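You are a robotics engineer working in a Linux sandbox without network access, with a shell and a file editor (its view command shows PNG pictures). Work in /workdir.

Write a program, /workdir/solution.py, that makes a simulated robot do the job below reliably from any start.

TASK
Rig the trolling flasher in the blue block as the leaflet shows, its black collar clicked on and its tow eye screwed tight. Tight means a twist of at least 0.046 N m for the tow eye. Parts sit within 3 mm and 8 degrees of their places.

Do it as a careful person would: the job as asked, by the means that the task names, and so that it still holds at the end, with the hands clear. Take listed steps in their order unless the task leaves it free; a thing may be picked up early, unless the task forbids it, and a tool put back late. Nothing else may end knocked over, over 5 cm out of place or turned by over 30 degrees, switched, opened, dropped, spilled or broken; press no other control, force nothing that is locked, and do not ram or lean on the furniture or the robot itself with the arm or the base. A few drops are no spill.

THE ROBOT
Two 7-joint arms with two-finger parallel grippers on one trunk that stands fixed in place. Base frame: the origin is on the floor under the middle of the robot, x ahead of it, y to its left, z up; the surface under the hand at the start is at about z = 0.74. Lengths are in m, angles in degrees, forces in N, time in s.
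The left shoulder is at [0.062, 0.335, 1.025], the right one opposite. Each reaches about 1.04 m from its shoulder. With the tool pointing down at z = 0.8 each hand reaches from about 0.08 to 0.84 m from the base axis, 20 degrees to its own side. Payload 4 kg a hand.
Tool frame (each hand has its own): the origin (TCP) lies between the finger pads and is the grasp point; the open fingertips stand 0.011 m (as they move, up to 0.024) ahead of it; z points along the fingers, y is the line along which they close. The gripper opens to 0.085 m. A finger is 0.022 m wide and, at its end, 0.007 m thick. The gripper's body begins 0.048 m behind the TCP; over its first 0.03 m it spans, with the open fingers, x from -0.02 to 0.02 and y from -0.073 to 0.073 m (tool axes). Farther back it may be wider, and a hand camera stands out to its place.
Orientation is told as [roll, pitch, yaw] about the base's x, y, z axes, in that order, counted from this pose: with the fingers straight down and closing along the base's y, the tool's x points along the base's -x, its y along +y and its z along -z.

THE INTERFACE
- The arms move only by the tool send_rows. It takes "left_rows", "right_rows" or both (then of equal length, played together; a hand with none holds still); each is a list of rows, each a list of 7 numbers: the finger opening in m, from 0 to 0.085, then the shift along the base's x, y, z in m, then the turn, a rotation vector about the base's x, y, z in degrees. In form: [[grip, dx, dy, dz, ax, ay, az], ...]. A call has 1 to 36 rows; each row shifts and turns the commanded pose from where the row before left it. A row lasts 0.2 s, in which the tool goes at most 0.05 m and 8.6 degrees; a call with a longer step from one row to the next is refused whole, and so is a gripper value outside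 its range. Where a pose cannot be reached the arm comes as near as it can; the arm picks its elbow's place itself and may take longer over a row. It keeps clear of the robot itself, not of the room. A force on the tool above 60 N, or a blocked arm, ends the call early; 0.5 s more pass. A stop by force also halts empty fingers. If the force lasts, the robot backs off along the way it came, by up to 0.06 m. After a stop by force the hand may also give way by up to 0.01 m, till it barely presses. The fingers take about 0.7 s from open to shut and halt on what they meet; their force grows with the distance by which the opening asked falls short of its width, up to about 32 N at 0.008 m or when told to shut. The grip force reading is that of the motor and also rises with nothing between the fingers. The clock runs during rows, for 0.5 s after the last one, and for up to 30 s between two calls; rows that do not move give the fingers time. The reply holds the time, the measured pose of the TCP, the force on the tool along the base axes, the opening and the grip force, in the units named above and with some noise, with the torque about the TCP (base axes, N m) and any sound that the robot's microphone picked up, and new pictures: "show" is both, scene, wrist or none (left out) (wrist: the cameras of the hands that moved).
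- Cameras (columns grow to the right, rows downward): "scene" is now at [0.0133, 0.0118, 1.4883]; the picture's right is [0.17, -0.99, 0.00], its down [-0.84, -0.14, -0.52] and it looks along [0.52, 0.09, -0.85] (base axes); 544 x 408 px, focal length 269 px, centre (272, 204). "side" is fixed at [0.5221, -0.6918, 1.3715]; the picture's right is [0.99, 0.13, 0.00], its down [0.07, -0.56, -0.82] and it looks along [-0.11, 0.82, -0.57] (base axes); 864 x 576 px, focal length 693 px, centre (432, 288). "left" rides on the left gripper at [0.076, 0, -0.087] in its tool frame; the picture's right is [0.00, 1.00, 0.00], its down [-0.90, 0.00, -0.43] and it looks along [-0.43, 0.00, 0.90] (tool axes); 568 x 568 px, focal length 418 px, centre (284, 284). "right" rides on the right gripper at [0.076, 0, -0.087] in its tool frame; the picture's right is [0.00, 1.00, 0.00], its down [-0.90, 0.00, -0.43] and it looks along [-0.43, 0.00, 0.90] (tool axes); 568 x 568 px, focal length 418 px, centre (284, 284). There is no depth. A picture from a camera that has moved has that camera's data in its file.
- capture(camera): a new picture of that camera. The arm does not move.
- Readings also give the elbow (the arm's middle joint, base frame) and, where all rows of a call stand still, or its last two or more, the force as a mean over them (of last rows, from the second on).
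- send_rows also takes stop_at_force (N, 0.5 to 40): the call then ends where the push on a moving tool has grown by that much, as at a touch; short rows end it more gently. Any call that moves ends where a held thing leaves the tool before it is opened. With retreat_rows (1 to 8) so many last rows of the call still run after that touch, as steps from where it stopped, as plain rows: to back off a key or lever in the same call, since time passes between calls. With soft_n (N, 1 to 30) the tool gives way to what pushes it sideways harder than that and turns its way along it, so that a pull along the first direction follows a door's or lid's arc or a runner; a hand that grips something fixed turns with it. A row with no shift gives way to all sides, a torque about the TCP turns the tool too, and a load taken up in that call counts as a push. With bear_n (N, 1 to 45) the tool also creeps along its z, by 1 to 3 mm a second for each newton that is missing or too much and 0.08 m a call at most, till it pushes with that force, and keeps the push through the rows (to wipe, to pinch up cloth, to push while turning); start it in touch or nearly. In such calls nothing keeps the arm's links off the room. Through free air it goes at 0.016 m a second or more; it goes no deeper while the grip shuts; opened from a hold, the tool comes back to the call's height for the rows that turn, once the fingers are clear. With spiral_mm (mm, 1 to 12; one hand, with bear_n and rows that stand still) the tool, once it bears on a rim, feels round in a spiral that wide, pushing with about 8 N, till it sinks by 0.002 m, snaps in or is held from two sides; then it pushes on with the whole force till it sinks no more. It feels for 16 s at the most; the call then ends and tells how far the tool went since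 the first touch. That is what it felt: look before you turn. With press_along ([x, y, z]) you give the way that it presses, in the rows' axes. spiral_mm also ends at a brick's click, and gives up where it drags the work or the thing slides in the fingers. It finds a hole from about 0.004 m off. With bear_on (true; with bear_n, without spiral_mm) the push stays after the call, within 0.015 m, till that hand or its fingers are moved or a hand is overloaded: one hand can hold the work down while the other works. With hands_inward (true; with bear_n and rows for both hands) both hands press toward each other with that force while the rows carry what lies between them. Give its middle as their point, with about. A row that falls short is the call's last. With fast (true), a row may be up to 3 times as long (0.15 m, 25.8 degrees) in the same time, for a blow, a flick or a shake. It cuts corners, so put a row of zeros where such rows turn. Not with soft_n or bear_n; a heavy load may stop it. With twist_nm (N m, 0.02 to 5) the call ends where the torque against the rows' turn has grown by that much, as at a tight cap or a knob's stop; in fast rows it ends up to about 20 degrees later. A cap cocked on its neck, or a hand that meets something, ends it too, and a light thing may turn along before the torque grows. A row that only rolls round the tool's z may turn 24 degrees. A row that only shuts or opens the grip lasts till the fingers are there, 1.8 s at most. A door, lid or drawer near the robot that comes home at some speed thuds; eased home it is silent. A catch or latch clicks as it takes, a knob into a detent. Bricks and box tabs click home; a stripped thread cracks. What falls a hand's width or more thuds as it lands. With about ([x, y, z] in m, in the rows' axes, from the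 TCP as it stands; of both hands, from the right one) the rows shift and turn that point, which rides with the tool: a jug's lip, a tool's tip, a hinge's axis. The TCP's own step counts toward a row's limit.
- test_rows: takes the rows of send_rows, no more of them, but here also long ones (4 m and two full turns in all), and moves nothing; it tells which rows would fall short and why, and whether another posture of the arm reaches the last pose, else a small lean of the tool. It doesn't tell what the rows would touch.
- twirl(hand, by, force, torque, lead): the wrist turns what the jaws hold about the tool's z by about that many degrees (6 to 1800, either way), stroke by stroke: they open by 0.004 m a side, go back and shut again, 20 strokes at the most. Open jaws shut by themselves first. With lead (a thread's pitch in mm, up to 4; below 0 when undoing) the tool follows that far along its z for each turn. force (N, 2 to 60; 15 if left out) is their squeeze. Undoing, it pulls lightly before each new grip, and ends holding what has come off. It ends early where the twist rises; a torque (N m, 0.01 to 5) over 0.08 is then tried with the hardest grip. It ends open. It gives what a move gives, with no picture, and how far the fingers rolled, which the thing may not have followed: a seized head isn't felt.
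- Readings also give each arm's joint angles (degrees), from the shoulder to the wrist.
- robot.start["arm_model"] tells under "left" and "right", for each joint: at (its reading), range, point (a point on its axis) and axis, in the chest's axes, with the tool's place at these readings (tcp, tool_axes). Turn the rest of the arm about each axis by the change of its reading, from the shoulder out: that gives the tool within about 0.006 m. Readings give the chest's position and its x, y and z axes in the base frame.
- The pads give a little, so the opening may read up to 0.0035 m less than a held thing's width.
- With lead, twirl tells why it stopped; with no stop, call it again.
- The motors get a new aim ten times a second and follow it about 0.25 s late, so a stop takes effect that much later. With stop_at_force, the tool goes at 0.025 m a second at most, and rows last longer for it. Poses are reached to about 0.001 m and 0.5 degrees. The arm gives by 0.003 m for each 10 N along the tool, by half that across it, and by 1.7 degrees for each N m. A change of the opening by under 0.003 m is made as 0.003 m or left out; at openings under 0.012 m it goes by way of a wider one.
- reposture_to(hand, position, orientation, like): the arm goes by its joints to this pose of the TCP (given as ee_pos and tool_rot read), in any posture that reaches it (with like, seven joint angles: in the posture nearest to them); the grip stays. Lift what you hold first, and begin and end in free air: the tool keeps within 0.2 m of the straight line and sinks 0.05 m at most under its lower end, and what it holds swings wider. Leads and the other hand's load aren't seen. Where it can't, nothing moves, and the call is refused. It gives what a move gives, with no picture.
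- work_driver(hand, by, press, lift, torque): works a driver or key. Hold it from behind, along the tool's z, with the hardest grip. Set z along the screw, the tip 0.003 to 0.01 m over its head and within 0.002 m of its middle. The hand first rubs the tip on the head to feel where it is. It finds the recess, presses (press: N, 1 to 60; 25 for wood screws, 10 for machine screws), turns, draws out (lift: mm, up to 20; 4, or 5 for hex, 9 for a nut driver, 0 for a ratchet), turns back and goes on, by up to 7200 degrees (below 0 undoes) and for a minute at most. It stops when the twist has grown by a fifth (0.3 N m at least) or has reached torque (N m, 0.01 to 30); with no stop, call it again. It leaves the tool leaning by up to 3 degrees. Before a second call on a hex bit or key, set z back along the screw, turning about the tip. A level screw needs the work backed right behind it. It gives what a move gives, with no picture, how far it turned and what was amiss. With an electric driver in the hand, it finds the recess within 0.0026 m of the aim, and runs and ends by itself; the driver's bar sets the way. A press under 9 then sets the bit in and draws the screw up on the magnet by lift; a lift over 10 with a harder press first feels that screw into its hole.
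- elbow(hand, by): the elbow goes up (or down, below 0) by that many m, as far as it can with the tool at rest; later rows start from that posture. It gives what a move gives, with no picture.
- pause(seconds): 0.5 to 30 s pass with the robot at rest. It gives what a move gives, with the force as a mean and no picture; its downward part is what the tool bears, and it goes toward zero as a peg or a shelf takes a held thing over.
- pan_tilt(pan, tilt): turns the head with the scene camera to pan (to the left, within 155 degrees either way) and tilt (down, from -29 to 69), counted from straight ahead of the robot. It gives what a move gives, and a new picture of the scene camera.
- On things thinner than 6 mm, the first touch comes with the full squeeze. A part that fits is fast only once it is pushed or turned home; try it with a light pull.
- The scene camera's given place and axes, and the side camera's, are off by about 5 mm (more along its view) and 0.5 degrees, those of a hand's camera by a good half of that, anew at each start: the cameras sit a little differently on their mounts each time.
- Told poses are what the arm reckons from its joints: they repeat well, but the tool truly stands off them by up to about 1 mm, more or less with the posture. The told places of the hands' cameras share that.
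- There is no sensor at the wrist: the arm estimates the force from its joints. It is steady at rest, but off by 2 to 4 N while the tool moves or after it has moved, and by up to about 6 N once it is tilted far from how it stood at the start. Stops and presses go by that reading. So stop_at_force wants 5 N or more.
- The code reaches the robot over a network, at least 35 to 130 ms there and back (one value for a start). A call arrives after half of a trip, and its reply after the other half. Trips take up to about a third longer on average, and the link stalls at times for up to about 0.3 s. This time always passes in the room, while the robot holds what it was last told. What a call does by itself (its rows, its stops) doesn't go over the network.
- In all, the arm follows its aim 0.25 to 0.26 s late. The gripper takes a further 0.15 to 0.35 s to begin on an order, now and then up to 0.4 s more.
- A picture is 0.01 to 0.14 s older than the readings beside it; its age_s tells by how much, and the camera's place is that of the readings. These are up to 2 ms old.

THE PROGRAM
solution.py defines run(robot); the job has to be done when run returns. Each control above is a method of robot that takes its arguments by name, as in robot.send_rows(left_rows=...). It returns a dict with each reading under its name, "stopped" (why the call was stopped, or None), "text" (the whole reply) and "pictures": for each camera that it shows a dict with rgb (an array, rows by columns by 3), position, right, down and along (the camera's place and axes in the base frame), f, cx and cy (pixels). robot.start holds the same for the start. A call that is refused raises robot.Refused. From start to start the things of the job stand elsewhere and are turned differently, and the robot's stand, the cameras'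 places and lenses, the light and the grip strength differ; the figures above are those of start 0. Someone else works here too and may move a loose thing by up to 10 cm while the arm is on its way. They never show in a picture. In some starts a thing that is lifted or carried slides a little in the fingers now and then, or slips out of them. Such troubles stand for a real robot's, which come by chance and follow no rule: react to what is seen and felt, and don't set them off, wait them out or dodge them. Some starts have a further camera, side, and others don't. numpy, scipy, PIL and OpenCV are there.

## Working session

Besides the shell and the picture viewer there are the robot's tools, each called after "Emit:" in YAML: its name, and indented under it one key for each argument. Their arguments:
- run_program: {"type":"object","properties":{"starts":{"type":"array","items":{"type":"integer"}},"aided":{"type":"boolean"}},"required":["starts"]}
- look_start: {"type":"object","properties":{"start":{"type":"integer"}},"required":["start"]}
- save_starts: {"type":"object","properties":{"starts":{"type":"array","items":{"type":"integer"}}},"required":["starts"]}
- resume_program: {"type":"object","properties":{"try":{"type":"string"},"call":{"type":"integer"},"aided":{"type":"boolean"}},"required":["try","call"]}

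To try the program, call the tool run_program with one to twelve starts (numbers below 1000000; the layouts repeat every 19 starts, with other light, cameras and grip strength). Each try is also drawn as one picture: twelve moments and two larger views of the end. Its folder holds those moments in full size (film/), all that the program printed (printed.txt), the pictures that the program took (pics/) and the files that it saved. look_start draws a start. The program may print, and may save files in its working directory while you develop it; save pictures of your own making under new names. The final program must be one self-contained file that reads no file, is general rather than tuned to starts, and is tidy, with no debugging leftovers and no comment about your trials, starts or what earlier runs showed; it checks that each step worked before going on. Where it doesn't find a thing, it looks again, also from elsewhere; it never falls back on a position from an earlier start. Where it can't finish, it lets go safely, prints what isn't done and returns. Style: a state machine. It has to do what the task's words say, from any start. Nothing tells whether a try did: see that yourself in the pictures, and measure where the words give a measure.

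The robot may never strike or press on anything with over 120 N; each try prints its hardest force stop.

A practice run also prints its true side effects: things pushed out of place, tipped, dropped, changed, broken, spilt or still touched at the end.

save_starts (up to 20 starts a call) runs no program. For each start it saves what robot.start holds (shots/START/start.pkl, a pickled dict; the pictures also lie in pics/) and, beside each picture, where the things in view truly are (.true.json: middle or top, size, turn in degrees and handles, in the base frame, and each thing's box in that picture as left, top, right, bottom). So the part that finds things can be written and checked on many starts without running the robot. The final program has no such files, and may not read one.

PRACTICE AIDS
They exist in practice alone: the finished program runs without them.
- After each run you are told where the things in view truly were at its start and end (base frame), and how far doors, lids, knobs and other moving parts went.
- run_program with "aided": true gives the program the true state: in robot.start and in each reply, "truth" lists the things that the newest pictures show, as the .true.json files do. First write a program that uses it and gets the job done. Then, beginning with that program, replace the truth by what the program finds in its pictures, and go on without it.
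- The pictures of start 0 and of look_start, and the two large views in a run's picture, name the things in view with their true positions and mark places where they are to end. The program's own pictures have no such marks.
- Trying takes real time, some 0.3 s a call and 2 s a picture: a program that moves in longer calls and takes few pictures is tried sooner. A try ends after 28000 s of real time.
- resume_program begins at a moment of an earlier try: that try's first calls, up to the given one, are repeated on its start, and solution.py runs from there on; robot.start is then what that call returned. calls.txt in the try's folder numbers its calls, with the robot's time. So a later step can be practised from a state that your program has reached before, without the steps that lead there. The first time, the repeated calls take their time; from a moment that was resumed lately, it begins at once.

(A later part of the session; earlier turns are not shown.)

```bash
cd /workdir; wc -l src/*.py; cat mk.sh; cat /tmp/t.py; cat dev/d23.py
```

```text
   135 src/a_geom.py
   329 src/b_arm.py
   333 src/c_shapes.py
   195 src/d_world.py
   301 src/e2_survey.py
   174 src/e_motion.py
   116 src/f_grasp.py
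   978 src/g_job.py
  2561 total
#!/bin/bash
# usage: mk.sh [UNTIL] [RESUME file]
cd /workdir
(cat src/*.py dev/dbg.py; echo "UNTIL=${1:-99};RESUME='${2:+/workdir/$2}'"; cat ${DRIVE:-dev/drive.py}) > solution.py
python3 -c "exec(open('/workdir/solution.py').read())"
exec(open('/workdir/dev/kinflat.py').read().split("for seed in")[0].replace("what=sys.argv[1]",""))
for N in eval(sys.argv[1]):
    t0=time.time();r,job=make(N);forward(job,17);LOG.clear();job.arm=job.arms[int(job.block.pose.p[1]>0)]
    job.part=job.bench.loose[0];job.grasp=Grasp(Pose(),np.eye(3),UP,UP,.0128)
    s=job.feel_for_eye();assert s==job.tighten;s=s();s=s();s=s();assert s==job.finish,s
    for sh,a in((STAR,-28),(CARRIER,20),(STAR,9),(CARRIER,-40)):
        th=job.rigged(sh)[0];p=th.pose;th.pose=p@Pose(R=spin(a))
        if sh is CARRIER: job.place_rotor(th.pose)
        try:
            s=job.check_rig();assert s==job.turn_square;s()
        except Trouble as e: LOG.append('TROUBLE %s'%e)
        th.pose=p
        if sh is CARRIER: job.place_rotor(p)
    print(N,'%.0fs'%(time.time()-t0),r.hops,' '.join(LOG),flush=True)

import builtins
def print(*a,**k):
    builtins.print(*a,**k)
    if 'file' not in k: say('!!',*a)
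def run(robot):
    robot=Counted(robot)
    if RESUME:
        robot.n=int(RESUME[-7:-3]);job,state=load_state(RESUME,robot);job.get_bearings=state
    else: job=Rigger(robot)
    try: job.run()
    except SystemExit: pass
    except Exception:
        import traceback;print(traceback.format_exc()[-900:])

BOARDS=np.array([[0.462, 0.298, 0.34, 0.059, 0.536, 0.213], [0.464, 0.27, 0.423, -0.33, 0.563, 0.12], [0.449, 0.114, 0.376, -0.328, 0.395, 0.32], [0.368, 0.255, 0.354, -0.441, 0.315, -0.085], [0.264, 0.26, 0.349, -0.392, 0.471, 0.019], [0.357, 0.166, 0.311, -0.226, 0.553, 0.188], [0.447, 0.09, 0.275, -0.277, 0.546, 0.124], [0.311, 0.343, 0.275, -0.271, 0.493, 0.162], [0.356, 0.228, 0.287, -0.434, 0.455, 0.065], [0.4, -0.181, 0.522, -0.332, 0.583, 0.13], [0.38, 0.381, 0.481, -0.262, 0.598, 0.176], [0.472, 0.139, 0.469, -0.372, 0.317, -0.078], [0.566, 0.413, 0.424, -0.276, 0.331, 0.427], [0.241, -0.06, 0.378, -0.38, 0.424, 0.107], [0.253, -0.231, 0.251, -0.392, 0.488, 0.071], [0.416, 0.287, 0.405, -0.151, 0.591, 0.023], [0.249, -0.055, 0.229, -0.181, 0.455, 0.115], [0.291, 0.105, 0.336, -0.326, 0.289, 0.23], [0.317, 0.431, 0.312, -0.271, 0.542, 0.227]])
# layout: (count of rigged parts, share of the way to the block)
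PLAN={13:(9,.3),15:(11,.5),17:(12,0.),18:(10,.7),0:(12,.4),1:(9,0.15),2:(4,.3),3:(4,0.),4:(0,0.)}
_place=Rigger.place
def place(self):
    if not hasattr(self,'lay'): self.lay=int(norm(BOARDS-[x for sh in(KEEL,HOOD,CARRIER) for x in [t for t in self.bench.loose if t.shape is sh][0].middle[:2]]).argmin())
    k=self.lay;n,share=PLAN.get(k,(99,0))
    if len(self.rig)==n and self.is_due(self.part) and not getattr(self,'dropped',0):
        self.dropped=1;arm=self.arm;print('layout',k,'DROP',self.part.kind.name)
        if share:
            self.leave(arm);self.go(arm,arm.aim.shifted((self.block.pose.p-arm.aim.p)*[share,share,0]+[-.03,0,0]))
        load,arm.load=arm.load,None
        arm.set_grip(arm.width+.008,rest=3);arm.slide(UP*.02,step=.01);arm.set_grip(0,rest=3)
        arm.lost=arm.pose@arm.held
        raise Trouble('dropped on purpose')
    return _place(self)
Rigger.place=place
```

```bash
cd /workdir; sed -n 1,420p src/g_job.py
```

```text
# ---------------------------------------------------------------- the job

ORDER = ["shaft", "keel weight", "green bead", "star bush", "disc star", "collar", "red bead", "leaf carrier", "core tube",
         "leaf", "leaf", "leaf", "leaf", "leaf hood", "red bead", "nose cone", "green bead", "tow eye"]
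TAB_DEPTH = 18.5 * MM
LEAF_SEAT = np.array([22, 0, 3]) * MM
CRAMPED = 0.1  # from the shaft, where the hand has no room once the star is on
TRIES = 7  # for each step
TIGHT = 0.07  # N m; 0.046 are asked for
PITCH = 0.7  # mm
PLAIN = 0.22  # how plainly a picture has to show a part on the rig


class Rigger(Mover):
    """The job as a state machine: each state does one thing, checks it, and returns the next state."""

    def __init__(self, robot):
        super().__init__(robot)
        self.part = self.grasp = self.arm = None
        self.block = self.shaft = self.side = None
        self.sweeps = self.troubles = self.handlings = 0
        self.clicked = self.felt = self.square = False
        self.misleading, self.useless = [], []

    def run(self):
        state = self.get_bearings
        while state:
            try:
                state = state()
            except (Trouble, self.robot.Refused) as trouble:
                print("Step %d: %s." % (len(self.rig) + 1, trouble))
                self.troubles += 1
                state = self.recover if self.troubles < TRIES else self.finish
            checkpoint(self, state)

    @property
    def rig(self):
        return self.bench.rig if self.bench else []

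    def rigged(self, shape):
        return [thing for thing in self.rig if thing.shape is shape]

    # ------------------------------------------------------------ looking round

    def get_bearings(self):
        """Finds the hands' cameras and the board. Till it is surveyed, all that is low over the board counts as taken."""
        pictures = self.robot.start["pictures"]
        self.bench = Bench(find_board(fixed_view(pictures["scene"])))
        self.bench.fixtures = [Body(BOARD, self.bench.board.shifted(UP * 0.18))]
        for arm in self.arms:
            arm.mount, share = find_mount(pictures[arm.name])
            log(arm, "mount %.2f" % share)
        return self.survey

    def survey(self):
        """Finds all the parts that are not yet on the rig; if one is missing, with a second set of pictures."""
        if self.arm and self.arm.load:
            return self.place()
        views = []
        for _ in range(2):
            views += self.sweep(self.sweeps)
            self.sweeps += 1
            if views and self.find_things(views):
                break
        return self.next_part

    def find_things(self, views):
        """Puts what the pictures show on the bench, and tells whether that is all and beyond doubt."""
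        first, bench = self.block is None, self.bench
        if first:
            board = best_move(BOARD, bench.board, views, shifts(*LEVEL * 0.03))
            bench = Bench(fit(BOARD, board, views, [0.01, 0.01, 0.0001], [0.01, 0.01, 2])[0])
        search = Search(bench, views, bench.board([0.06, 0, 0]), np.array([0.3, 0.56]), 2 * MM, self.misleading)
        search.explain(*bench.rig, *[body for body in bench.fixtures if body.shape in (LEAFLET, STANDS[LEAFLET])])
        bench.loose = [thing for thing in bench.loose if self.still_there(search, thing)]
        search.explain(*bench.loose)
        needed, complete = ORDER[len(bench.rig):] + ["leaflet", "block"] * first, True
        for kind in KINDS.values():
            for _ in range(needed.count(kind.name) - sum(thing.kind is kind for thing in bench.loose)):
                thing, quality = search.find(kind) if first else self.find_lost(search, kind)
                note("survey", thing, None, quality, views if kind.shape is EYE or not first else [])
                complete &= quality > kind.sure
                if quality > (1 if first else 0.6) * kind.sure:
                    (bench.loose if kind.name in ORDER else bench.fixtures).append(thing)
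                    search.explain(thing)
                    if first and kind.shape in STANDS and thing.stands:
                        bench.fixtures.append(Body(STANDS[kind.shape], thing.pose))
                        search.explain(bench.fixtures[-1])
            if kind.shape is LEAFLET:
                search.explain_room()
        blocks = [body for body in bench.fixtures if body.shape is BLOCK]
        if blocks and (complete or self.sweeps > 1):
            self.bench, self.block = bench, blocks[0]
        return complete

    @staticmethod
    def still_there(search, thing):
        quality, pose = search.rate(thing.kind, thing.pose)
        note("kept", thing, None, quality, [])
        thing.measured = False
        return quality > thing.kind.sure and norm(pose(thing.shape.middle) - thing.middle) < 0.006

    def stands(self, shape):
        return [body for body in self.bench.fixtures if body.shape is STANDS[shape]]

    def free_stands(self, shape):
        loads = [arm.load for arm in self.arms]
        taken = [thing.pose.p for thing in self.bench.loose if thing.perched and thing not in loads]
        return [stand for stand in self.stands(shape) if all(norm(place - stand.pose.p) > 0.015 for place in taken)]

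    def find_lost(self, search, kind):
        """A part that is not where it was, and how well it fits the pictures. A leaf may be back in the rack."""
        options = [search.find(kind, fallen=True)]
        for stand in self.free_stands(LEAF) if kind.shape is LEAF else ():
            quality, pose = search.rate(kind, stand.pose)
            options.append((Thing(kind, pose), quality))
        return max(options, key=lambda option: option[1])

    def find_again(self, thing, views):
        """A closer measure of a thing that should be in these pictures; None if it is not."""
        kind, prior = thing.kind, thing.pose
        if thing.perched:
            rough = best_move(kind.shape, prior, views, shifts(*LEVEL * 0.006))
            pose, quality = fit(kind.shape, rough, views, [0.003, 0.003, 0.001], [1, 1, 4], pivot=UP * kind.hold)
        elif kind.shape is SHAFT:
            pose, quality = fit_fallen_shaft(prior, views)
        else:
            search = Search(self.bench, views, thing.middle, kind.shape.radius + 0.02, MM)
            search.explain(*[body for body in self.bench.bodies(thing) if body.cloud[:, 2].max() > thing.middle[2] + 0.015 or not kind.perch])
            found, quality = search.find(kind, thing.fallen, [prior])
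            pose = found.pose
            if kind.shape is LEAF:
                pose = read_leaf(pose, views)
        note("located", Thing(kind, pose), prior, quality, views)
        return pose if quality > (0.5 if thing.perched else 0.8 * kind.sure) else None

    # ------------------------------------------------------------ choosing and taking

    def next_part(self):
        """Picks the part that is due. Before the star makes the rig wide, what lies close round it is cleared away."""
        if len(self.rig) == len(ORDER):
            return self.check_rig
        loose = sorted(self.bench.loose, key=lambda thing: self.from_block(thing.middle) * (-1 if thing.perched else 1))
        due = [thing for thing in loose if self.is_due(thing)]
        if not due:
            raise Trouble("the %s is not to be seen" % ORDER[len(self.rig)])
        if due[0].shape is STAR and self.troubles < 3:
            due = [thing for thing in loose if self.from_block(thing.middle) < CRAMPED and not thing.kind.perch] or due
        self.part = due[self.troubles // 3 % len(due)]
        return self.approach

    def is_due(self, thing):
        return thing.kind.name == ORDER[len(self.rig)]

    def from_block(self, point):
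        return norm((point - self.block.pose.p)[:2])

    def strain(self, arm, pose):
        """How awkward a pose is for an arm."""
        wrist = arm.chain.wrist(pose)
        az, tilt = hand_angles(pose.R)
        askew = abs(wrap(az - azimuth(wrist)))
        straight = max(0, 30 - askew) / 10 * (tilt > 40)
        crossed = max(0, -(wrist + arm.chain.shoulder)[1] * np.sign(arm.chain.shoulder[1]) - 0.03) / 0.05
        return (max(0, askew - 70) / (20 if tilt > 25 else 50) + straight + crossed + max(0, norm(wrist) - 0.63) / 0.02
                + max(0, 0.36 - norm(wrist)) / 0.02 + max(0, 0.2 - (wrist + arm.chain.shoulder)[0]) / 0.03)

    def effort(self, arm, pose):
        """The strain of a pose, and the bother of turning the hand to it or of changing hands."""
        return self.strain(arm, pose) + (angle_between(pose.R, arm.aim.R) / 90 if arm is self.arm else 3)

    def grasps(self, part):
        """The arms and grasps that can take a part, the best first; once it is measured, rather those at hand."""
        bench = self.bench
        cloud, options = np.concatenate([bench.cloud(self.part), bench.rim_near(part)]), []
        for grasp in grasps_of(part, bench.floor(part.middle)):
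            pose = grasp.pose @ grasp.tool
            if bench.headroom(pose, hand_boxes(grasp.opening)) < (0.8 if part.flat else -0.5) * MM:
                continue
            for grasp.opening, bother in ((grasp.opening, 0), (grasp.width + 0.006, 12)):
                boxes = hand_boxes(grasp.opening)
                gap = min(bench.room(pose.shifted(part.way_off * z), boxes, cloud) for z in (0, 0.012, 0.025, 0.045, 0.07))
                if gap > 1.0 * MM:
                    cost = grasp.cost + bother + max(0, 0.012 - gap) / 0.002 + max(0, 0.004 - gap) / 0.0005
                    options += [(cost + self.effort(arm, pose) - 3 * self.at_hand(arm, pose), arm, grasp) for arm in self.arms]
                    break
        for _, arm, grasp in sorted(options, key=lambda option: option[0])[:12 if part.flat else None]:
            pose = grasp.pose @ grasp.tool
            if self.reaches(arm, pose.shifted(part.way_off * 0.08), pose) and self.leads_on(arm, grasp):
                yield arm, grasp

    def at_hand(self, arm, pose):
        return self.part.measured and arm is self.arm and angle_between(pose.R, arm.aim.R) < 20

    def leads_on(self, arm, grasp):
        """Whether the arm can go on with a grasp: to a stand, to the block, or to the shaft from straight above."""
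        if not grasp.final:
            return not self.part.flat or any(self.ways_back(arm, grasp.tool.inverse(), grasp.width))
        if self.part.shape is SHAFT:
            return any(self.reaches(arm, *poses) for poses in self.ways_to_block(arm, grasp.tool.inverse()))
        if self.part.shape not in (EYE, LEAF):
            return True
        return norm(arm.chain.wrist(Pose(self.shaft.pose(UP * (SHAFT.height + 0.04)), hand(0, 0)))) < 0.715

    def approach(self):
        """Goes over the part and measures it closely; if that calls for another grasp, goes there anew."""
        part = self.part
        self.handlings += 1
        if self.handlings % 20 == 0:
            raise Trouble("the %s does not come to lie as it should" % part.kind.name)
        for arm, grasp in itertools.islice(self.grasps(part), 20):
            if self.at_hand(arm, grasp.pose @ grasp.tool):
                self.grasp = grasp
                return self.take
            if self.inspect(arm, grasp.pose @ grasp.tool, grasp.pose(grasp.spot)):
                return self.approach
        for aside in (0, 0.045, 0.08) * (not part.measured):
            spot = part.middle + UP * 0.015 + aside * heading(azimuth(part.middle - self.block.pose.p))
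            views = [(arm, Pose(spot, hand(az, tilt))) for arm in self.arms for az in range(-180, 180, 30) for tilt in (10, 40)]
            for arm, pose in sorted(views, key=lambda view: self.effort(*view) + lean(-view[1].axis) / 20):
                if self.inspect(arm, pose, part.middle):
                    return self.approach
        if part.measured and not part.perched and self.bench.inset(part.middle) > 0:
            return self.slide_part
        raise Trouble("there is no way to take the %s" % part.kind.name)

    def looks_over(self, pose, lowest):
        """Openings, each with two poses over a pose of the hand, in which it touches nothing and its camera sees the part."""
        cloud, narrow = self.bench.cloud(), min(OPEN, 2 * self.part.shape.radius + 0.02)
        for rise, (opening, first, second) in itertools.product(
                lowest + np.arange(0, 0.1, 0.02), ((OPEN, 0.028, -0.02), (narrow, 0.04, 0), (narrow, -0.04, 0), (narrow, 0, 0))):
            looks = [pose.shifted(UP * (rise + z) + side * pose.R[:, 1]) for z, side in ((0.03, first), (0.01, second))]
            path, boxes = spread([*looks, pose.shifted(UP * (rise + 0.01))]), hand_boxes(opening)
            if all(self.bench.room(each, boxes, cloud) > 0.005 for each in path):
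                yield opening, looks

    def inspect(self, arm, pose, spot):
        """Measures the part from two places over a pose of the hand, and tells whether the arm got there."""
        part = self.part
        lowest = max(0.02, part.cloud[:, 2].max() - spot[2] + 0.012)
        for arm.grip, looks in itertools.islice(self.looks_over(pose, lowest), 3):
            if self.reaches(arm, *looks, pose):
                if arm.grip < arm.opening - 0.005:
                    arm.move(rest=3)
                if self.go(arm, looks[0], [looks[1], pose]):
                    break
        else:
            return False
        self.arm = arm
        pose = self.find_again(part, [arm.look(), arm.look(looks[1])])
        if not pose:
            self.bench.forget(part)
            self.misleading.append(part.middle)
            raise Trouble("the %s is not where it was" % part.kind.name)
        for stand in self.stands(part.shape) if part.perched else ():
            if norm(stand.pose.p - part.pose.p) < 0.015:
                stand.pose = pose
        part.measured, part.pose = norm(pose(part.shape.middle) - part.middle) < 0.012, pose
        return True

    def take(self):
        arm, part, grasp = self.arm, self.part, self.grasp
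        part.pose = grasp.pose
        pose, up = part.pose @ grasp.tool, part.way_off
        arm.grip = grasp.opening
        arm.move(pose.shifted(up * (arm.aim.p[2] - pose.p[2])), rest=2)
        arm.settle(pose.shifted(up * 0.016), grasp.pinch, rise=6 * MM)
        if not arm.slide(up * ((pose.p - arm.pose.p) @ up), step=0.003, stop_at_force=10) and arm.pose.p[2] > pose.p[2] + 2.5 * MM:
            raise Trouble("the fingers met something beside the %s" % part.kind.name)
        arm.set_grip(0.0, rest=3)
        log(arm, "shut", pose)
        if not max(-0.004, -grasp.width / 2) < arm.opening - grasp.width < 0.003:
            arm.set_grip(max(arm.opening + 0.006, grasp.opening), rest=3)
            raise Trouble("the %s is not between the fingers" % part.kind.name)
        held = arm.pose.inverse() @ part.pose
        arm.load, arm.held, arm.width = part, held.shifted([0, -held(grasp.spot)[1], 0]), arm.opening
        self.check_hold([arm.look(arm.aim.shifted(up * 0.01), arm.aim.shifted(up * 0.045), step=0.012)])
        return self.place()

    def place(self):
        """The state that puts the held part in its place, or down if it is not yet due or needs another grip."""
        if not (self.grasp.final and self.is_due(self.part)):
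            return self.lay_aside()
        return {SHAFT: self.stand_shaft, LEAF: self.slot_leaf, EYE: self.start_eye}.get(self.part.shape, self.thread)

    def check_hold(self, views):
        """Measures how the part sits between the fingers, where it may have slid."""
        arm, shape, spot = self.arm, self.part.shape, self.grasp.spot
        if self.part.kind.perch:
            return
        views, prior = [view.in_hand() for view in views], arm.held
        arm.held, share = fit(shape, prior, views, [0.001, 0.0003, 0.001], [1, 3, 1], reaches=(5, 3, 2, 2), pivot=spot)
        across = np.cross([0, 1, 0], unit(prior(spot) - arm.mount.p))
        slid = best_move(shape, prior, views, np.array([[*across * 0.005, 0, 0, 0], [0, 0, 0, 0, 0.35, 0]]), spot)
        slid, slid_share = fit(shape, slid, views, [0.002, 0.0003, 0.002], [1, 5, 1], reaches=(5, 3, 2, 2), pivot=spot)
        note("slid", Thing(self.part.kind, slid), prior, slid_share, [])
        if slid_share > share + 0.08:
            arm.held, share = slid, slid_share
        note("held", Thing(self.part.kind, arm.held), prior, share, views)

    def check_rim_hold(self, view):
        """Measures how a leaf or the star sits when held by its rim: it can slide in its plane and swing about the pads."""
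        arm, shape = self.arm, self.part.shape
        views, axle = [view.in_hand(arm.held)], arm.held.R[1]
        along = np.cross(axle, [0, 1, 0] if shape is LEAF else UP)
        moves = np.array([[*along * 0.012, 0, 0, 0], [0, 0, 0, *axle * 0.3]])
        rough = best_move(shape, Pose(), views, moves, self.grasp.spot)
        pose, share = fit(shape, rough, views, (0.02 + 2 * abs(along) + 0.3 * abs(axle)) * MM, 1 + 3 * abs(axle), pivot=self.grasp.spot)
        note("held", Thing(self.part.kind, arm.held @ pose), arm.held, share, [view.in_hand()])
        arm.held = arm.held @ pose

    def let_go(self, pose):
        """Opens the fingers on the part where it now stands."""
        arm = self.arm
        arm.load, arm.lost, self.part.pose, self.part.measured = None, None, pose, False
        arm.set_grip(spread_for(arm.width), rest=3)

    def free_spots(self, least=0.02):
        """Bare places on the board, with the gap that the part would leave there to the nearest thing."""
        grid = np.mgrid[-1:1.01:0.1, -1:1.01:0.05].reshape(2, -1).T * (self.bench.half - 0.035)
        spots, cloud = self.bench.board(np.c_[grid, np.zeros(len(grid))]), self.bench.cloud(self.part)
        gaps = cKDTree(cloud[:, :2]).query(spots[:, :2])[0] - self.part.shape.radius
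        return [(spot, gap) for spot, gap in zip(spots, gaps) if gap > least and self.from_block(spot) > 1.4 * CRAMPED]

    def set_down(self):
        """Puts a part on a bare spot: upright if the hand can turn it so, else on its side."""
        arm, part = self.arm, self.part
        boxes, cloud = hand_boxes(spread_for(arm.width)), self.bench.cloud(part)
        _, over_origin, stands = landing(part.kind, arm.held, arm.width)
        options = []
        for spot, gap in self.free_spots():
            for az in azimuth(spot - arm.chain.shoulder) + np.array([0, 50, -50, 90, -90]):
                pose = Pose(at_height(spot, BOARD_Z), spin(az)) @ over_origin
                cost = self.effort(arm, pose) + max(0, 0.06 - gap) / 0.008 + abs(spot[1] - self.bench.board.p[1]) / 0.15
                options.append((cost + max(0, 0.06 - self.bench.inset(spot)) / 0.02, pose))
        for _, pose in sorted(options, key=lambda option: option[0])[:600]:
            if min(self.bench.room(pose.shifted(UP * z), boxes, cloud) for z in (0, 0.03, 0.06)) > 0.012:
                if self.reaches(arm, pose.shifted(UP * 0.08), pose) and self.go(arm, pose.shifted(UP * 0.03), [pose]):
                    break
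        else:
            raise Trouble("there is no room to set the %s down" % part.kind.name)
        arm.move(pose.shifted(UP * 0.008), step=0.01)
        self.lower(0.009, step=0.001, force=6)
        log(arm, "set down", pose)
        landed = arm.pose @ arm.held
        axes = swing(landed.axis, UP) @ landed.R if stands else landed.R
        self.let_go(part.shape.resting(axes, landed(part.shape.middle), BOARD_Z))
        part.fallen = True
        arm.slide(UP * (part.shape.height + 0.02), step=0.012)
        return self.approach if self.is_due(part) else self.next_part

    def ways_back(self, arm, held, width):
        """The places on the free stands to which the arm can bring a part that it holds so, the easiest first."""
        shape, boxes, cloud, options = self.part.shape, hand_boxes(spread_for(width)), self.bench.cloud(self.part), []
        for stand, angle in itertools.product(self.free_stands(shape), range(0, 360, 30 if shape is STAR else 180)):
            place = stand.pose @ Pose(R=spin(angle))
            goal = place @ held.inverse()
            gap = min(self.bench.headroom(goal, boxes), *[self.bench.room(goal.shifted(UP * z), boxes, cloud) for z in (0, 0.025, 0.05)])
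            if gap > 3 * MM:
                options.append((self.strain(arm, goal) + max(0, 0.015 - gap) / 0.003, place, goal))
        for _, place, goal in sorted(options, key=lambda option: option[0]):
            if self.reaches(arm, goal.shifted(UP * 0.08), goal):
                yield place

    def put_back(self):
        """Puts a leaf, the star or the shaft on its stand, from where it can be taken with the right grip."""
        arm, part = self.arm, self.part
        for place in self.ways_back(arm, arm.held, arm.width):
            goal = place @ arm.held.inverse()
            if self.go(arm, goal.shifted(UP * 0.04), [goal]):
                break
        else:
            return self.set_down
        if not self.grasp.final:
            self.check_rim_hold(arm.look())
        if part.shape is not LEAF:
            arm.settle(place.shifted(UP * 0.014) @ arm.held.inverse(), arm.held.p, rise=6 * MM)
            self.lower(0.015, step=0.0012, force=6)
            log(arm, "back")
        elif not self.sink_leaf(place):
            raise Trouble("the leaf does not go into the rack")
        self.let_go(place)
        part.fallen = part.shape is not LEAF
        arm.slide(UP * 0.03 - (0.03 * arm.aim.axis if part.shape is LEAF else 0), step=0.008)
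        return self.approach

    def lower(self, distance, down=-UP, step=0.0015, force=7):
        """Lowers the held part till it meets something, and tells where its foot is then."""
        self.arm.slide(down * distance, step=step, stop_at_force=force)
        return self.arm.pose(self.arm.held.p)

    def count_in(self):
        """Takes the part as done."""
        self.bench.forget(self.part)
        self.rig.append(self.part)
        self.troubles, self.handlings, self.misleading, self.useless = 0, 0, [], []
        return self.next_part

    # ------------------------------------------------------------ a part that lies flat or is hemmed in

    def edge_places(self):
        """Turns and shifts that make the flat part jut out over the board's edge, a leaf with its top end; the nearest first."""
        part, options = self.part, []
        for point in self.bench.rim[3::7]:
            out = self.bench.outward(point)
            angle = wrap(out - azimuth(part.pose.axis)) if part.shape is LEAF else wrap(out - part.pose.yaw, 90)
            shift = (point - 0.007 * heading(out) - part.middle) * [1, 1, 0]
            if norm(shift) < 0.012 and abs(angle) < 8 and self.bench.inset(part.middle) < 0.011:
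                self.useless.append(point)
            options.append((norm(shift) / 0.05 + abs(angle) / 90, point, angle, shift))
        return [(angle, shift) for _, point, angle, shift in sorted(options, key=lambda option: option[0]) if self.untried(point)]

    def untried(self, place):
        return all(norm(place - each) > 0.035 for each in self.useless)

    def slides(self):
        """Turns and shifts that bring the part on, the best first.
```

```bash
cd /workdir; sed -n 420,700p src/g_job.py
```

```text
        A flat one goes straight to a place at the edge where it can be taken, or else to a bare spot on the way there.
        Failing that, it goes away from what hems it in.
        """
        part, cloud, rim = self.part, self.bench.cloud(self.part), self.part.cloud
        beside = cloud[(cloud[:, 2] < rim[:, 2].max() + 0.006) & (cloud[:, 2] > rim[:, 2].min() - 0.003)]
        hindrances = cKDTree(np.r_[beside[:, :2], [[0, 0]]])

        def gaps(start, end):
            return np.array([hindrances.query(move(rim)[:, :2], distance_upper_bound=0.03)[0].min(initial=0.03)
                             for move in slide_path(part.middle, start, end, 0.008)])

        def free(start, end):
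            gap = gaps(start, end)
            return np.all(gap > np.minimum(gap[0] - 1.5 * MM + 0.5 * MM * np.arange(len(gap)), 4 * MM))

        here, goals = (0, np.zeros(3)), []
        for goal in self.edge_places() if part.flat and rim[:, 2].max() < BOARD_Z + 0.009 else ():
            there = Thing(part.kind, slide_path(part.middle, goal, goal)[-1] @ part.pose, True)
            there.pose = part.shape.resting(levelled(there.pose.R), there.middle, BOARD_Z)
            if gaps(goal, goal)[0] > 5 * MM and any(self.grasps(there)):
                goals.append(goal)
                if free(here, goal):
                    yield goal
        spots = [spot for spot, _ in self.free_spots(-0.02) if self.untried(spot)]
        for shift, goal in itertools.product(sorted([(spot - part.middle) * [1, 1, 0] for spot in spots], key=norm), goals[:12]):
            via = next((via for via in ((goal[0], shift), (0, shift)) if free(here, via) and free(via, goal)), None)
            if via:
                yield via
        nudges = [(0, 0.045 * heading(az)) for az in range(0, 360, 20) if self.bench.inset(part.middle + 0.045 * heading(az)) > 0.025]
        yield from sorted(nudges, key=lambda nudge: -gaps(here, nudge).mean())

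    def fingertips_on(self, moves, opening):
        """Arms and paths of the hand with which the fingertips can lead the part through moves, the best first."""
        part, options = self.part, []
        cloud, boxes = self.bench.cloud(part), hand_boxes(opening)
        top = at_height(part.middle, part.cloud[norm((part.cloud - part.middle)[:, :2]) < 0.022, 2].max())
        sides = azimuth(part.pose.axis) + np.array([90, -90]) if part.shape is LEAF else range(0, 360, 15)
        for az, tilt in itertools.product(sides, (0, 25, -25, 38, -38, 50, 62)):
            start = pinching(top, hand(az, tilt), np.array([-np.sign(tilt) * PAD_HALF, 0, fingertip(opening)]))
            path = [move @ start for move in moves]
            if all(self.bench.room(pose, boxes, cloud) > 2 * MM for pose in [start.shifted(UP * 0.03), *path]):
                options += [(self.effort(arm, start) + self.strain(arm, path[-1]) + abs(tilt) / 10, arm, path) for arm in self.arms]
        return [option[1:] for option in sorted(options, key=lambda option: option[0])]

    def slide_part(self):
        """Slides a part that cannot be taken where it is under the fingertips."""
        part = self.part
        opening = 0.03 if part.flat else 0.004
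        if self.bench.inset(part.middle) > 0.045:
            self.useless.append(part.middle)
        for slide in itertools.islice(self.slides(), 150):
            moves = slide_path(part.middle, (0, np.zeros(3)), slide)
            for arm, path in self.fingertips_on(moves, opening):
                if self.reaches(arm, path[0].shifted(UP * 0.06), *path):
                    arm.set_grip(opening, rest=3)
                    if self.go(arm, path[0].shifted(UP * 0.03), path):
                        self.arm = arm
                        self.lead(path)
                        pose = moves[-1] @ part.pose
                        part.pose = part.shape.resting(levelled(pose.R), pose(part.shape.middle), BOARD_Z)
                        part.measured = False
                        return self.approach
        raise Trouble("there is no way to slide the %s" % part.kind.name)

    def lead(self, path):
        """Sets the fingertips down at the start of a path and leads them along it under a light push."""
        arm = self.arm
        arm.settle(path[0].shifted(UP * 0.008))
        arm.slide(-UP * 0.012, step=0.001, stop_at_force=6)
        log(arm, "touch", path[0])
        arm.press(6, -UP)
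        for first in range(1, len(path), 7):
            poses = [Pose(at_height(pose.p, arm.aim.p[2]), pose.R) for pose in path[first:first + 7]]
            arm.press(6, -UP, *poses, rest=0, turn_step=1.5)
            log(arm, "led", poses[-1])
        arm.slide(UP * 0.03, step=0.005)

    # ------------------------------------------------------------ the shaft

    def ways_to_block(self, arm, held):
        """For either way round of the tab, the tool's poses: two to look from, at the slot's mouth, in it, and drawn back."""
        goals = [self.block.pose @ Pose(UP * BLOCK.height, spin(angle)) @ held.inverse() for angle in (0, 180)]
        for goal in sorted(goals, key=lambda pose: self.strain(arm, pose)):
            looks = [goal.shifted(UP * 0.025 + way * goal.R[:, 1]) for way in (0.045, -0.045)]
            yield *looks, goal, goal.shifted(-UP * TAB_DEPTH), goal.shifted(self.way_out(goal) + UP * 0.007)

    def stand_shaft(self):
        """Puts the shaft's tab into the block's slot."""
        arm, block = self.arm, self.block
        for first, second, goal, *rest in self.ways_to_block(arm, arm.held):
            if self.go(arm, first, [second, goal, *rest]):
                break
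        else:
            return self.lay_aside()
        views, prior = [arm.look(), arm.look(second)], block.pose
        rough = best_move(BLOCK, prior, views, shifts(*LEVEL * 0.005))
        block.pose, share = fit(BLOCK, rough, views, [0.003, 0.003, 0.0002], [0.01, 0.01, 2])
        note("block", block, prior, share, views)
        goal, mouth = block.pose @ prior.inverse() @ goal, block.pose.p[2] + BLOCK.height
        arm.move(goal.shifted(UP * 0.015), step=0.02)
        for along, across in ((0, 0), (1.5, 0), (-1.5, 0), (0, 1.2), (0, -1.2), (3, 0), (-3, 0), (0, 2.4), (0, -2.4)):
            arm.settle(goal.shifted(block.pose.R @ [along * MM, across * MM, 0.004]), arm.held.p)
            depth = self.work_tab_in(mouth)
            if depth > TAB_DEPTH - 0.003:
                self.let_go(Pose(block.pose(UP * (BLOCK.height - TAB_DEPTH)), block.pose.R))
                self.shaft, self.felt = self.part, True
                return self.draw_back
            arm.slide(UP * (depth + 0.006), step=0.005)
        raise Trouble("the shaft does not go into the block")

    def work_tab_in(self, mouth):
        """Lowers the tab; where it sticks in the slot, twists it to and fro under a push. Tells how deep it has got."""
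        arm = self.arm
        depth, twist = mouth - self.lower(TAB_DEPTH + 0.008, force=8)[2], 0
        log(arm, "in %.1f" % (depth / MM))
        for angle in (0, 2, -2, 4, -4, 7, -7, 0):
            if not 0.5 * MM < depth < TAB_DEPTH - 0.003:
                break
            foot = arm.pose(arm.held.p)
            arm.press(12 if depth < 0.005 else 20, -UP, swung(arm.aim, foot, angle - twist))
            depth, twist = mouth - arm.pose(arm.held.p)[2], angle
            log(arm, "twisted %d: %.1f" % (angle, depth / MM))
        if depth > TAB_DEPTH - 0.003:
            arm.press(15, -UP)
            log(arm, "home %.1f" % ((mouth - arm.pose(arm.held.p)[2]) / MM))
        return depth

    def measure_shaft(self, views):
        """Measures the shaft's lean from the sides of its bare upper stretch."""
        height, last = self.stack_height(), self.rig[-1]
        pieces = [Rod(max(height / MM + 1, 150), SHAFT.height / MM - 0.5)]
        if SHAFT.height - height < 0.04:
            pieces += last.shape.raised(height - last.shape.height)
        bare = Shape(*pieces)
        upright = Pose(self.shaft.pose.p, self.block.pose.R)
        pivot = UP * TAB_DEPTH / 2
        rough = best_move(bare, upright, views, np.c_[np.zeros((2, 3)), LEVEL * np.radians(2.6)], pivot)
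        pose, share = fit(bare, rough, views, 0.0001, [1.5, 1.5, 0.01], reaches=(2, 2), pivot=pivot)
        note("shaft", Thing(Kind("rod", bare, "", 0, 223, 0), pose), upright, share, views)
        if share < 0.45:
            raise Trouble("the shaft's tip is not to be seen")
        self.shaft.pose = Pose(upright.p, pose.R)

    def stack_height(self, count=None):
        """How far up the shaft the parts on it reach, or the first of them."""
        return 25 * MM + sum(thing.kind.rise for thing in self.rig[1:count])

    def on_axis(self, thing):
        """Where a rigged thing sits if the shaft stands plumb."""
        height = self.stack_height(self.rig.index(thing)) - thing.kind.sink
        return Pose(self.shaft.pose.p + UP * height, spin(thing.pose.yaw))

    def on_shaft(self, height, az):
        """The tool pose that has the held part's foot at a height on the shaft, with the camera side toward az."""
        held, shaft = self.arm.held, self.shaft.pose
        axis = -UP if self.part.shape is EYE else held.axis
        R = hand(az, upright_tilt(axis))
        return pinching(shaft(UP * height), swing(R @ axis, shaft.axis) @ R, held.p)

    def lower_on_shaft(self, height, **options):
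        """Lowers the held part along the shaft toward a height, and tells how far above that it has stopped."""
        shaft, arm = self.shaft.pose, self.arm
        foot = self.lower(shaft.local(arm.pose(arm.held.p))[2] - height, -shaft.axis, **options)
        log(arm, "lowered to %.1f: %.1f short" % (height / MM, (shaft.local(foot)[2] - height) / MM))
        return shaft.local(foot)[2] - height

    # ------------------------------------------------------------ parts that go on the shaft

    def looks_at_tip(self, az):
        """Two poses from which the camera sees the shaft's tip beside the held part."""
        over = self.on_shaft(SHAFT.height + 0.014, az)
        back = -np.sign(hand_angles(over.R)[1] - 5) * heading(az)
        reach = max(0.045, norm(self.part.shape.corners[:, :2]).max() + 0.02)
        if back @ heading(az) > 0:
            reach = 0.015
        return [over.shifted(reach * back + way * heading(az + 90)) for way in (0.045, -0.045)]

    def can_thread(self):
        """Whether the hand clears the shaft and the parts on it, as the part now sits in the fingers."""
        tilt = upright_tilt(self.arm.held.axis)
        return 44 < tilt < 70 or -42 < tilt < -26

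    def sides(self, seat):
        """From where the hand can come to the shaft, the best first; after a trouble, rather from another side."""
        arm = self.arm
        cloud, boxes = self.bench.cloud(self.part, *self.rig), hand_boxes(spread_for(arm.width))
        square, options = self.block.pose.yaw - (self.on_shaft(seat, 0) @ arm.held).yaw, []
        for angle in range(0, 360, 10):
            az = square + angle
            low, looks = self.on_shaft(seat, az), self.looks_at_tip(az)
            away = low.shifted(self.way_out(low) + UP * 0.02)
            gap = min(self.bench.room(pose, boxes, cloud) for pose in (low, away))
            if gap > 3 * MM:
                cost = self.effort(arm, low) + max(self.strain(arm, pose) for pose in looks) + max(0, 0.02 - gap) / 0.003
                cost += {STAR: 12, CARRIER: 4}.get(self.part.shape, 0) * (angle % 90 > 0)
                cost += 5 * (self.troubles > 0 and self.side is not None and abs(wrap(az - self.side)) < 25)
                options.append((cost, az, (looks[0].shifted(UP * 0.02), *looks, self.on_shaft(SHAFT.height, az), low, away)))
        for _, az, poses in sorted(options, key=lambda option: option[0]):
            if self.reaches(arm, *poses):
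                yield az, poses[1:]

    def way_out(self, pose):
        """The level step that takes open fingers off the shaft."""
        return -0.06 * unit(pose.axis * [1, 1, 0])

    def thread(self):
        """Puts the held part over the shaft's tip."""
        arm, shape = self.arm, self.part.shape
        top, seat, self.felt = SHAFT.height, self.seat_height(), False
        for self.side, poses in itertools.islice(self.sides(seat), 8 * self.can_thread()):
            if self.go(arm, poses[0], poses[1:]):
                break
        else:
            return self.lay_aside()
        views = [arm.look(), arm.look(poses[1])]
        self.measure_shaft(views)
        self.check_hold(views)
        if not self.can_thread():
            return self.lay_aside()
        arm.move(self.on_shaft(top + 0.014, self.side), step=0.02)
        arm.settle(self.on_shaft(top + 0.004, self.side), arm.held.p)
        log(arm, "settled", self.on_shaft(top + 0.004, self.side))
        arm.heard = ""
        entry = min(0.014, top - seat - 0.002)
        if self.lower_on_shaft(top - entry, force=8) > max(entry - 0.005, 0.002):
            raise Trouble("the %s does not go over the shaft" % self.part.kind.name)
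        note("entered", Thing(self.part.kind, arm.pose @ arm.held), None, 0, [arm.look()])
        return self.seat

    def seat(self):
        """Lowers the part onto the one below and lets go. If it slips, it slides there by itself."""
        arm, part = self.arm, self.part
        try:
            self.descend(self.seat_height())
            if part.shape is COLLAR:
                self.push_till_click()
        except Trouble:
            if arm.load:
                raise
        self.let_go(Pose(self.shaft.pose(UP * self.seat_height()), (arm.pose @ arm.held).R))
        return self.press_collar if part.shape is COLLAR and not self.clicked else self.draw_back

    def seat_height(self):
        return self.stack_height() - self.part.kind.sink

    def descend(self, seat):
        """The star and the collar have to find the bush's boss on their way down, the hood the tips of the leaves.

        The other parts slide the last bit by themselves if the fingers meet the rig first.
        """
        arm, shape = self.arm, self.part.shape
        wide_bore, near = shape in (STAR, COLLAR), {COLLAR: 0.0045, STAR: 0.003, HOOD: 0.003}.get(shape, 0.02)
        if SHAFT.height - seat > 0.035:
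            self.lower_on_shaft(seat + 0.018, step=0.005, force=10)
        for offset in np.r_[np.zeros((1, 3)), circle(4) * 1.2 * MM]:
            if wide_bore:
                arm.settle(self.on_shaft(seat + 0.013, self.side).shifted(offset), arm.held.p)
            else:
                arm.slide(offset)
            above = self.lower_on_shaft(seat - 0.005, step=0.0012, force=6) - 0.005
            if above < near:
                self.felt = -0.003 < above < 0.0045
                return
            arm.slide(UP * 0.008 - offset * (not wide_bore), step=0.004)
        raise Trouble("the %s does not go down to its place" % self.part.kind.name)

    def push_till_click(self):
        arm = self.arm
        for force in (18, 30, 45):
            arm.heard = ""
            try:
                arm.press(force, -self.shaft.pose.axis, rest=8)
            finally:
                self.clicked = "snap" in arm.heard or "click" in arm.heard
            log(arm, "pushed %d" % force)
            if self.clicked:
                return

    def press_collar(self):
        """Presses the collar down with the fingertips, one on each side of the bush's boss, till it clicks."""
```

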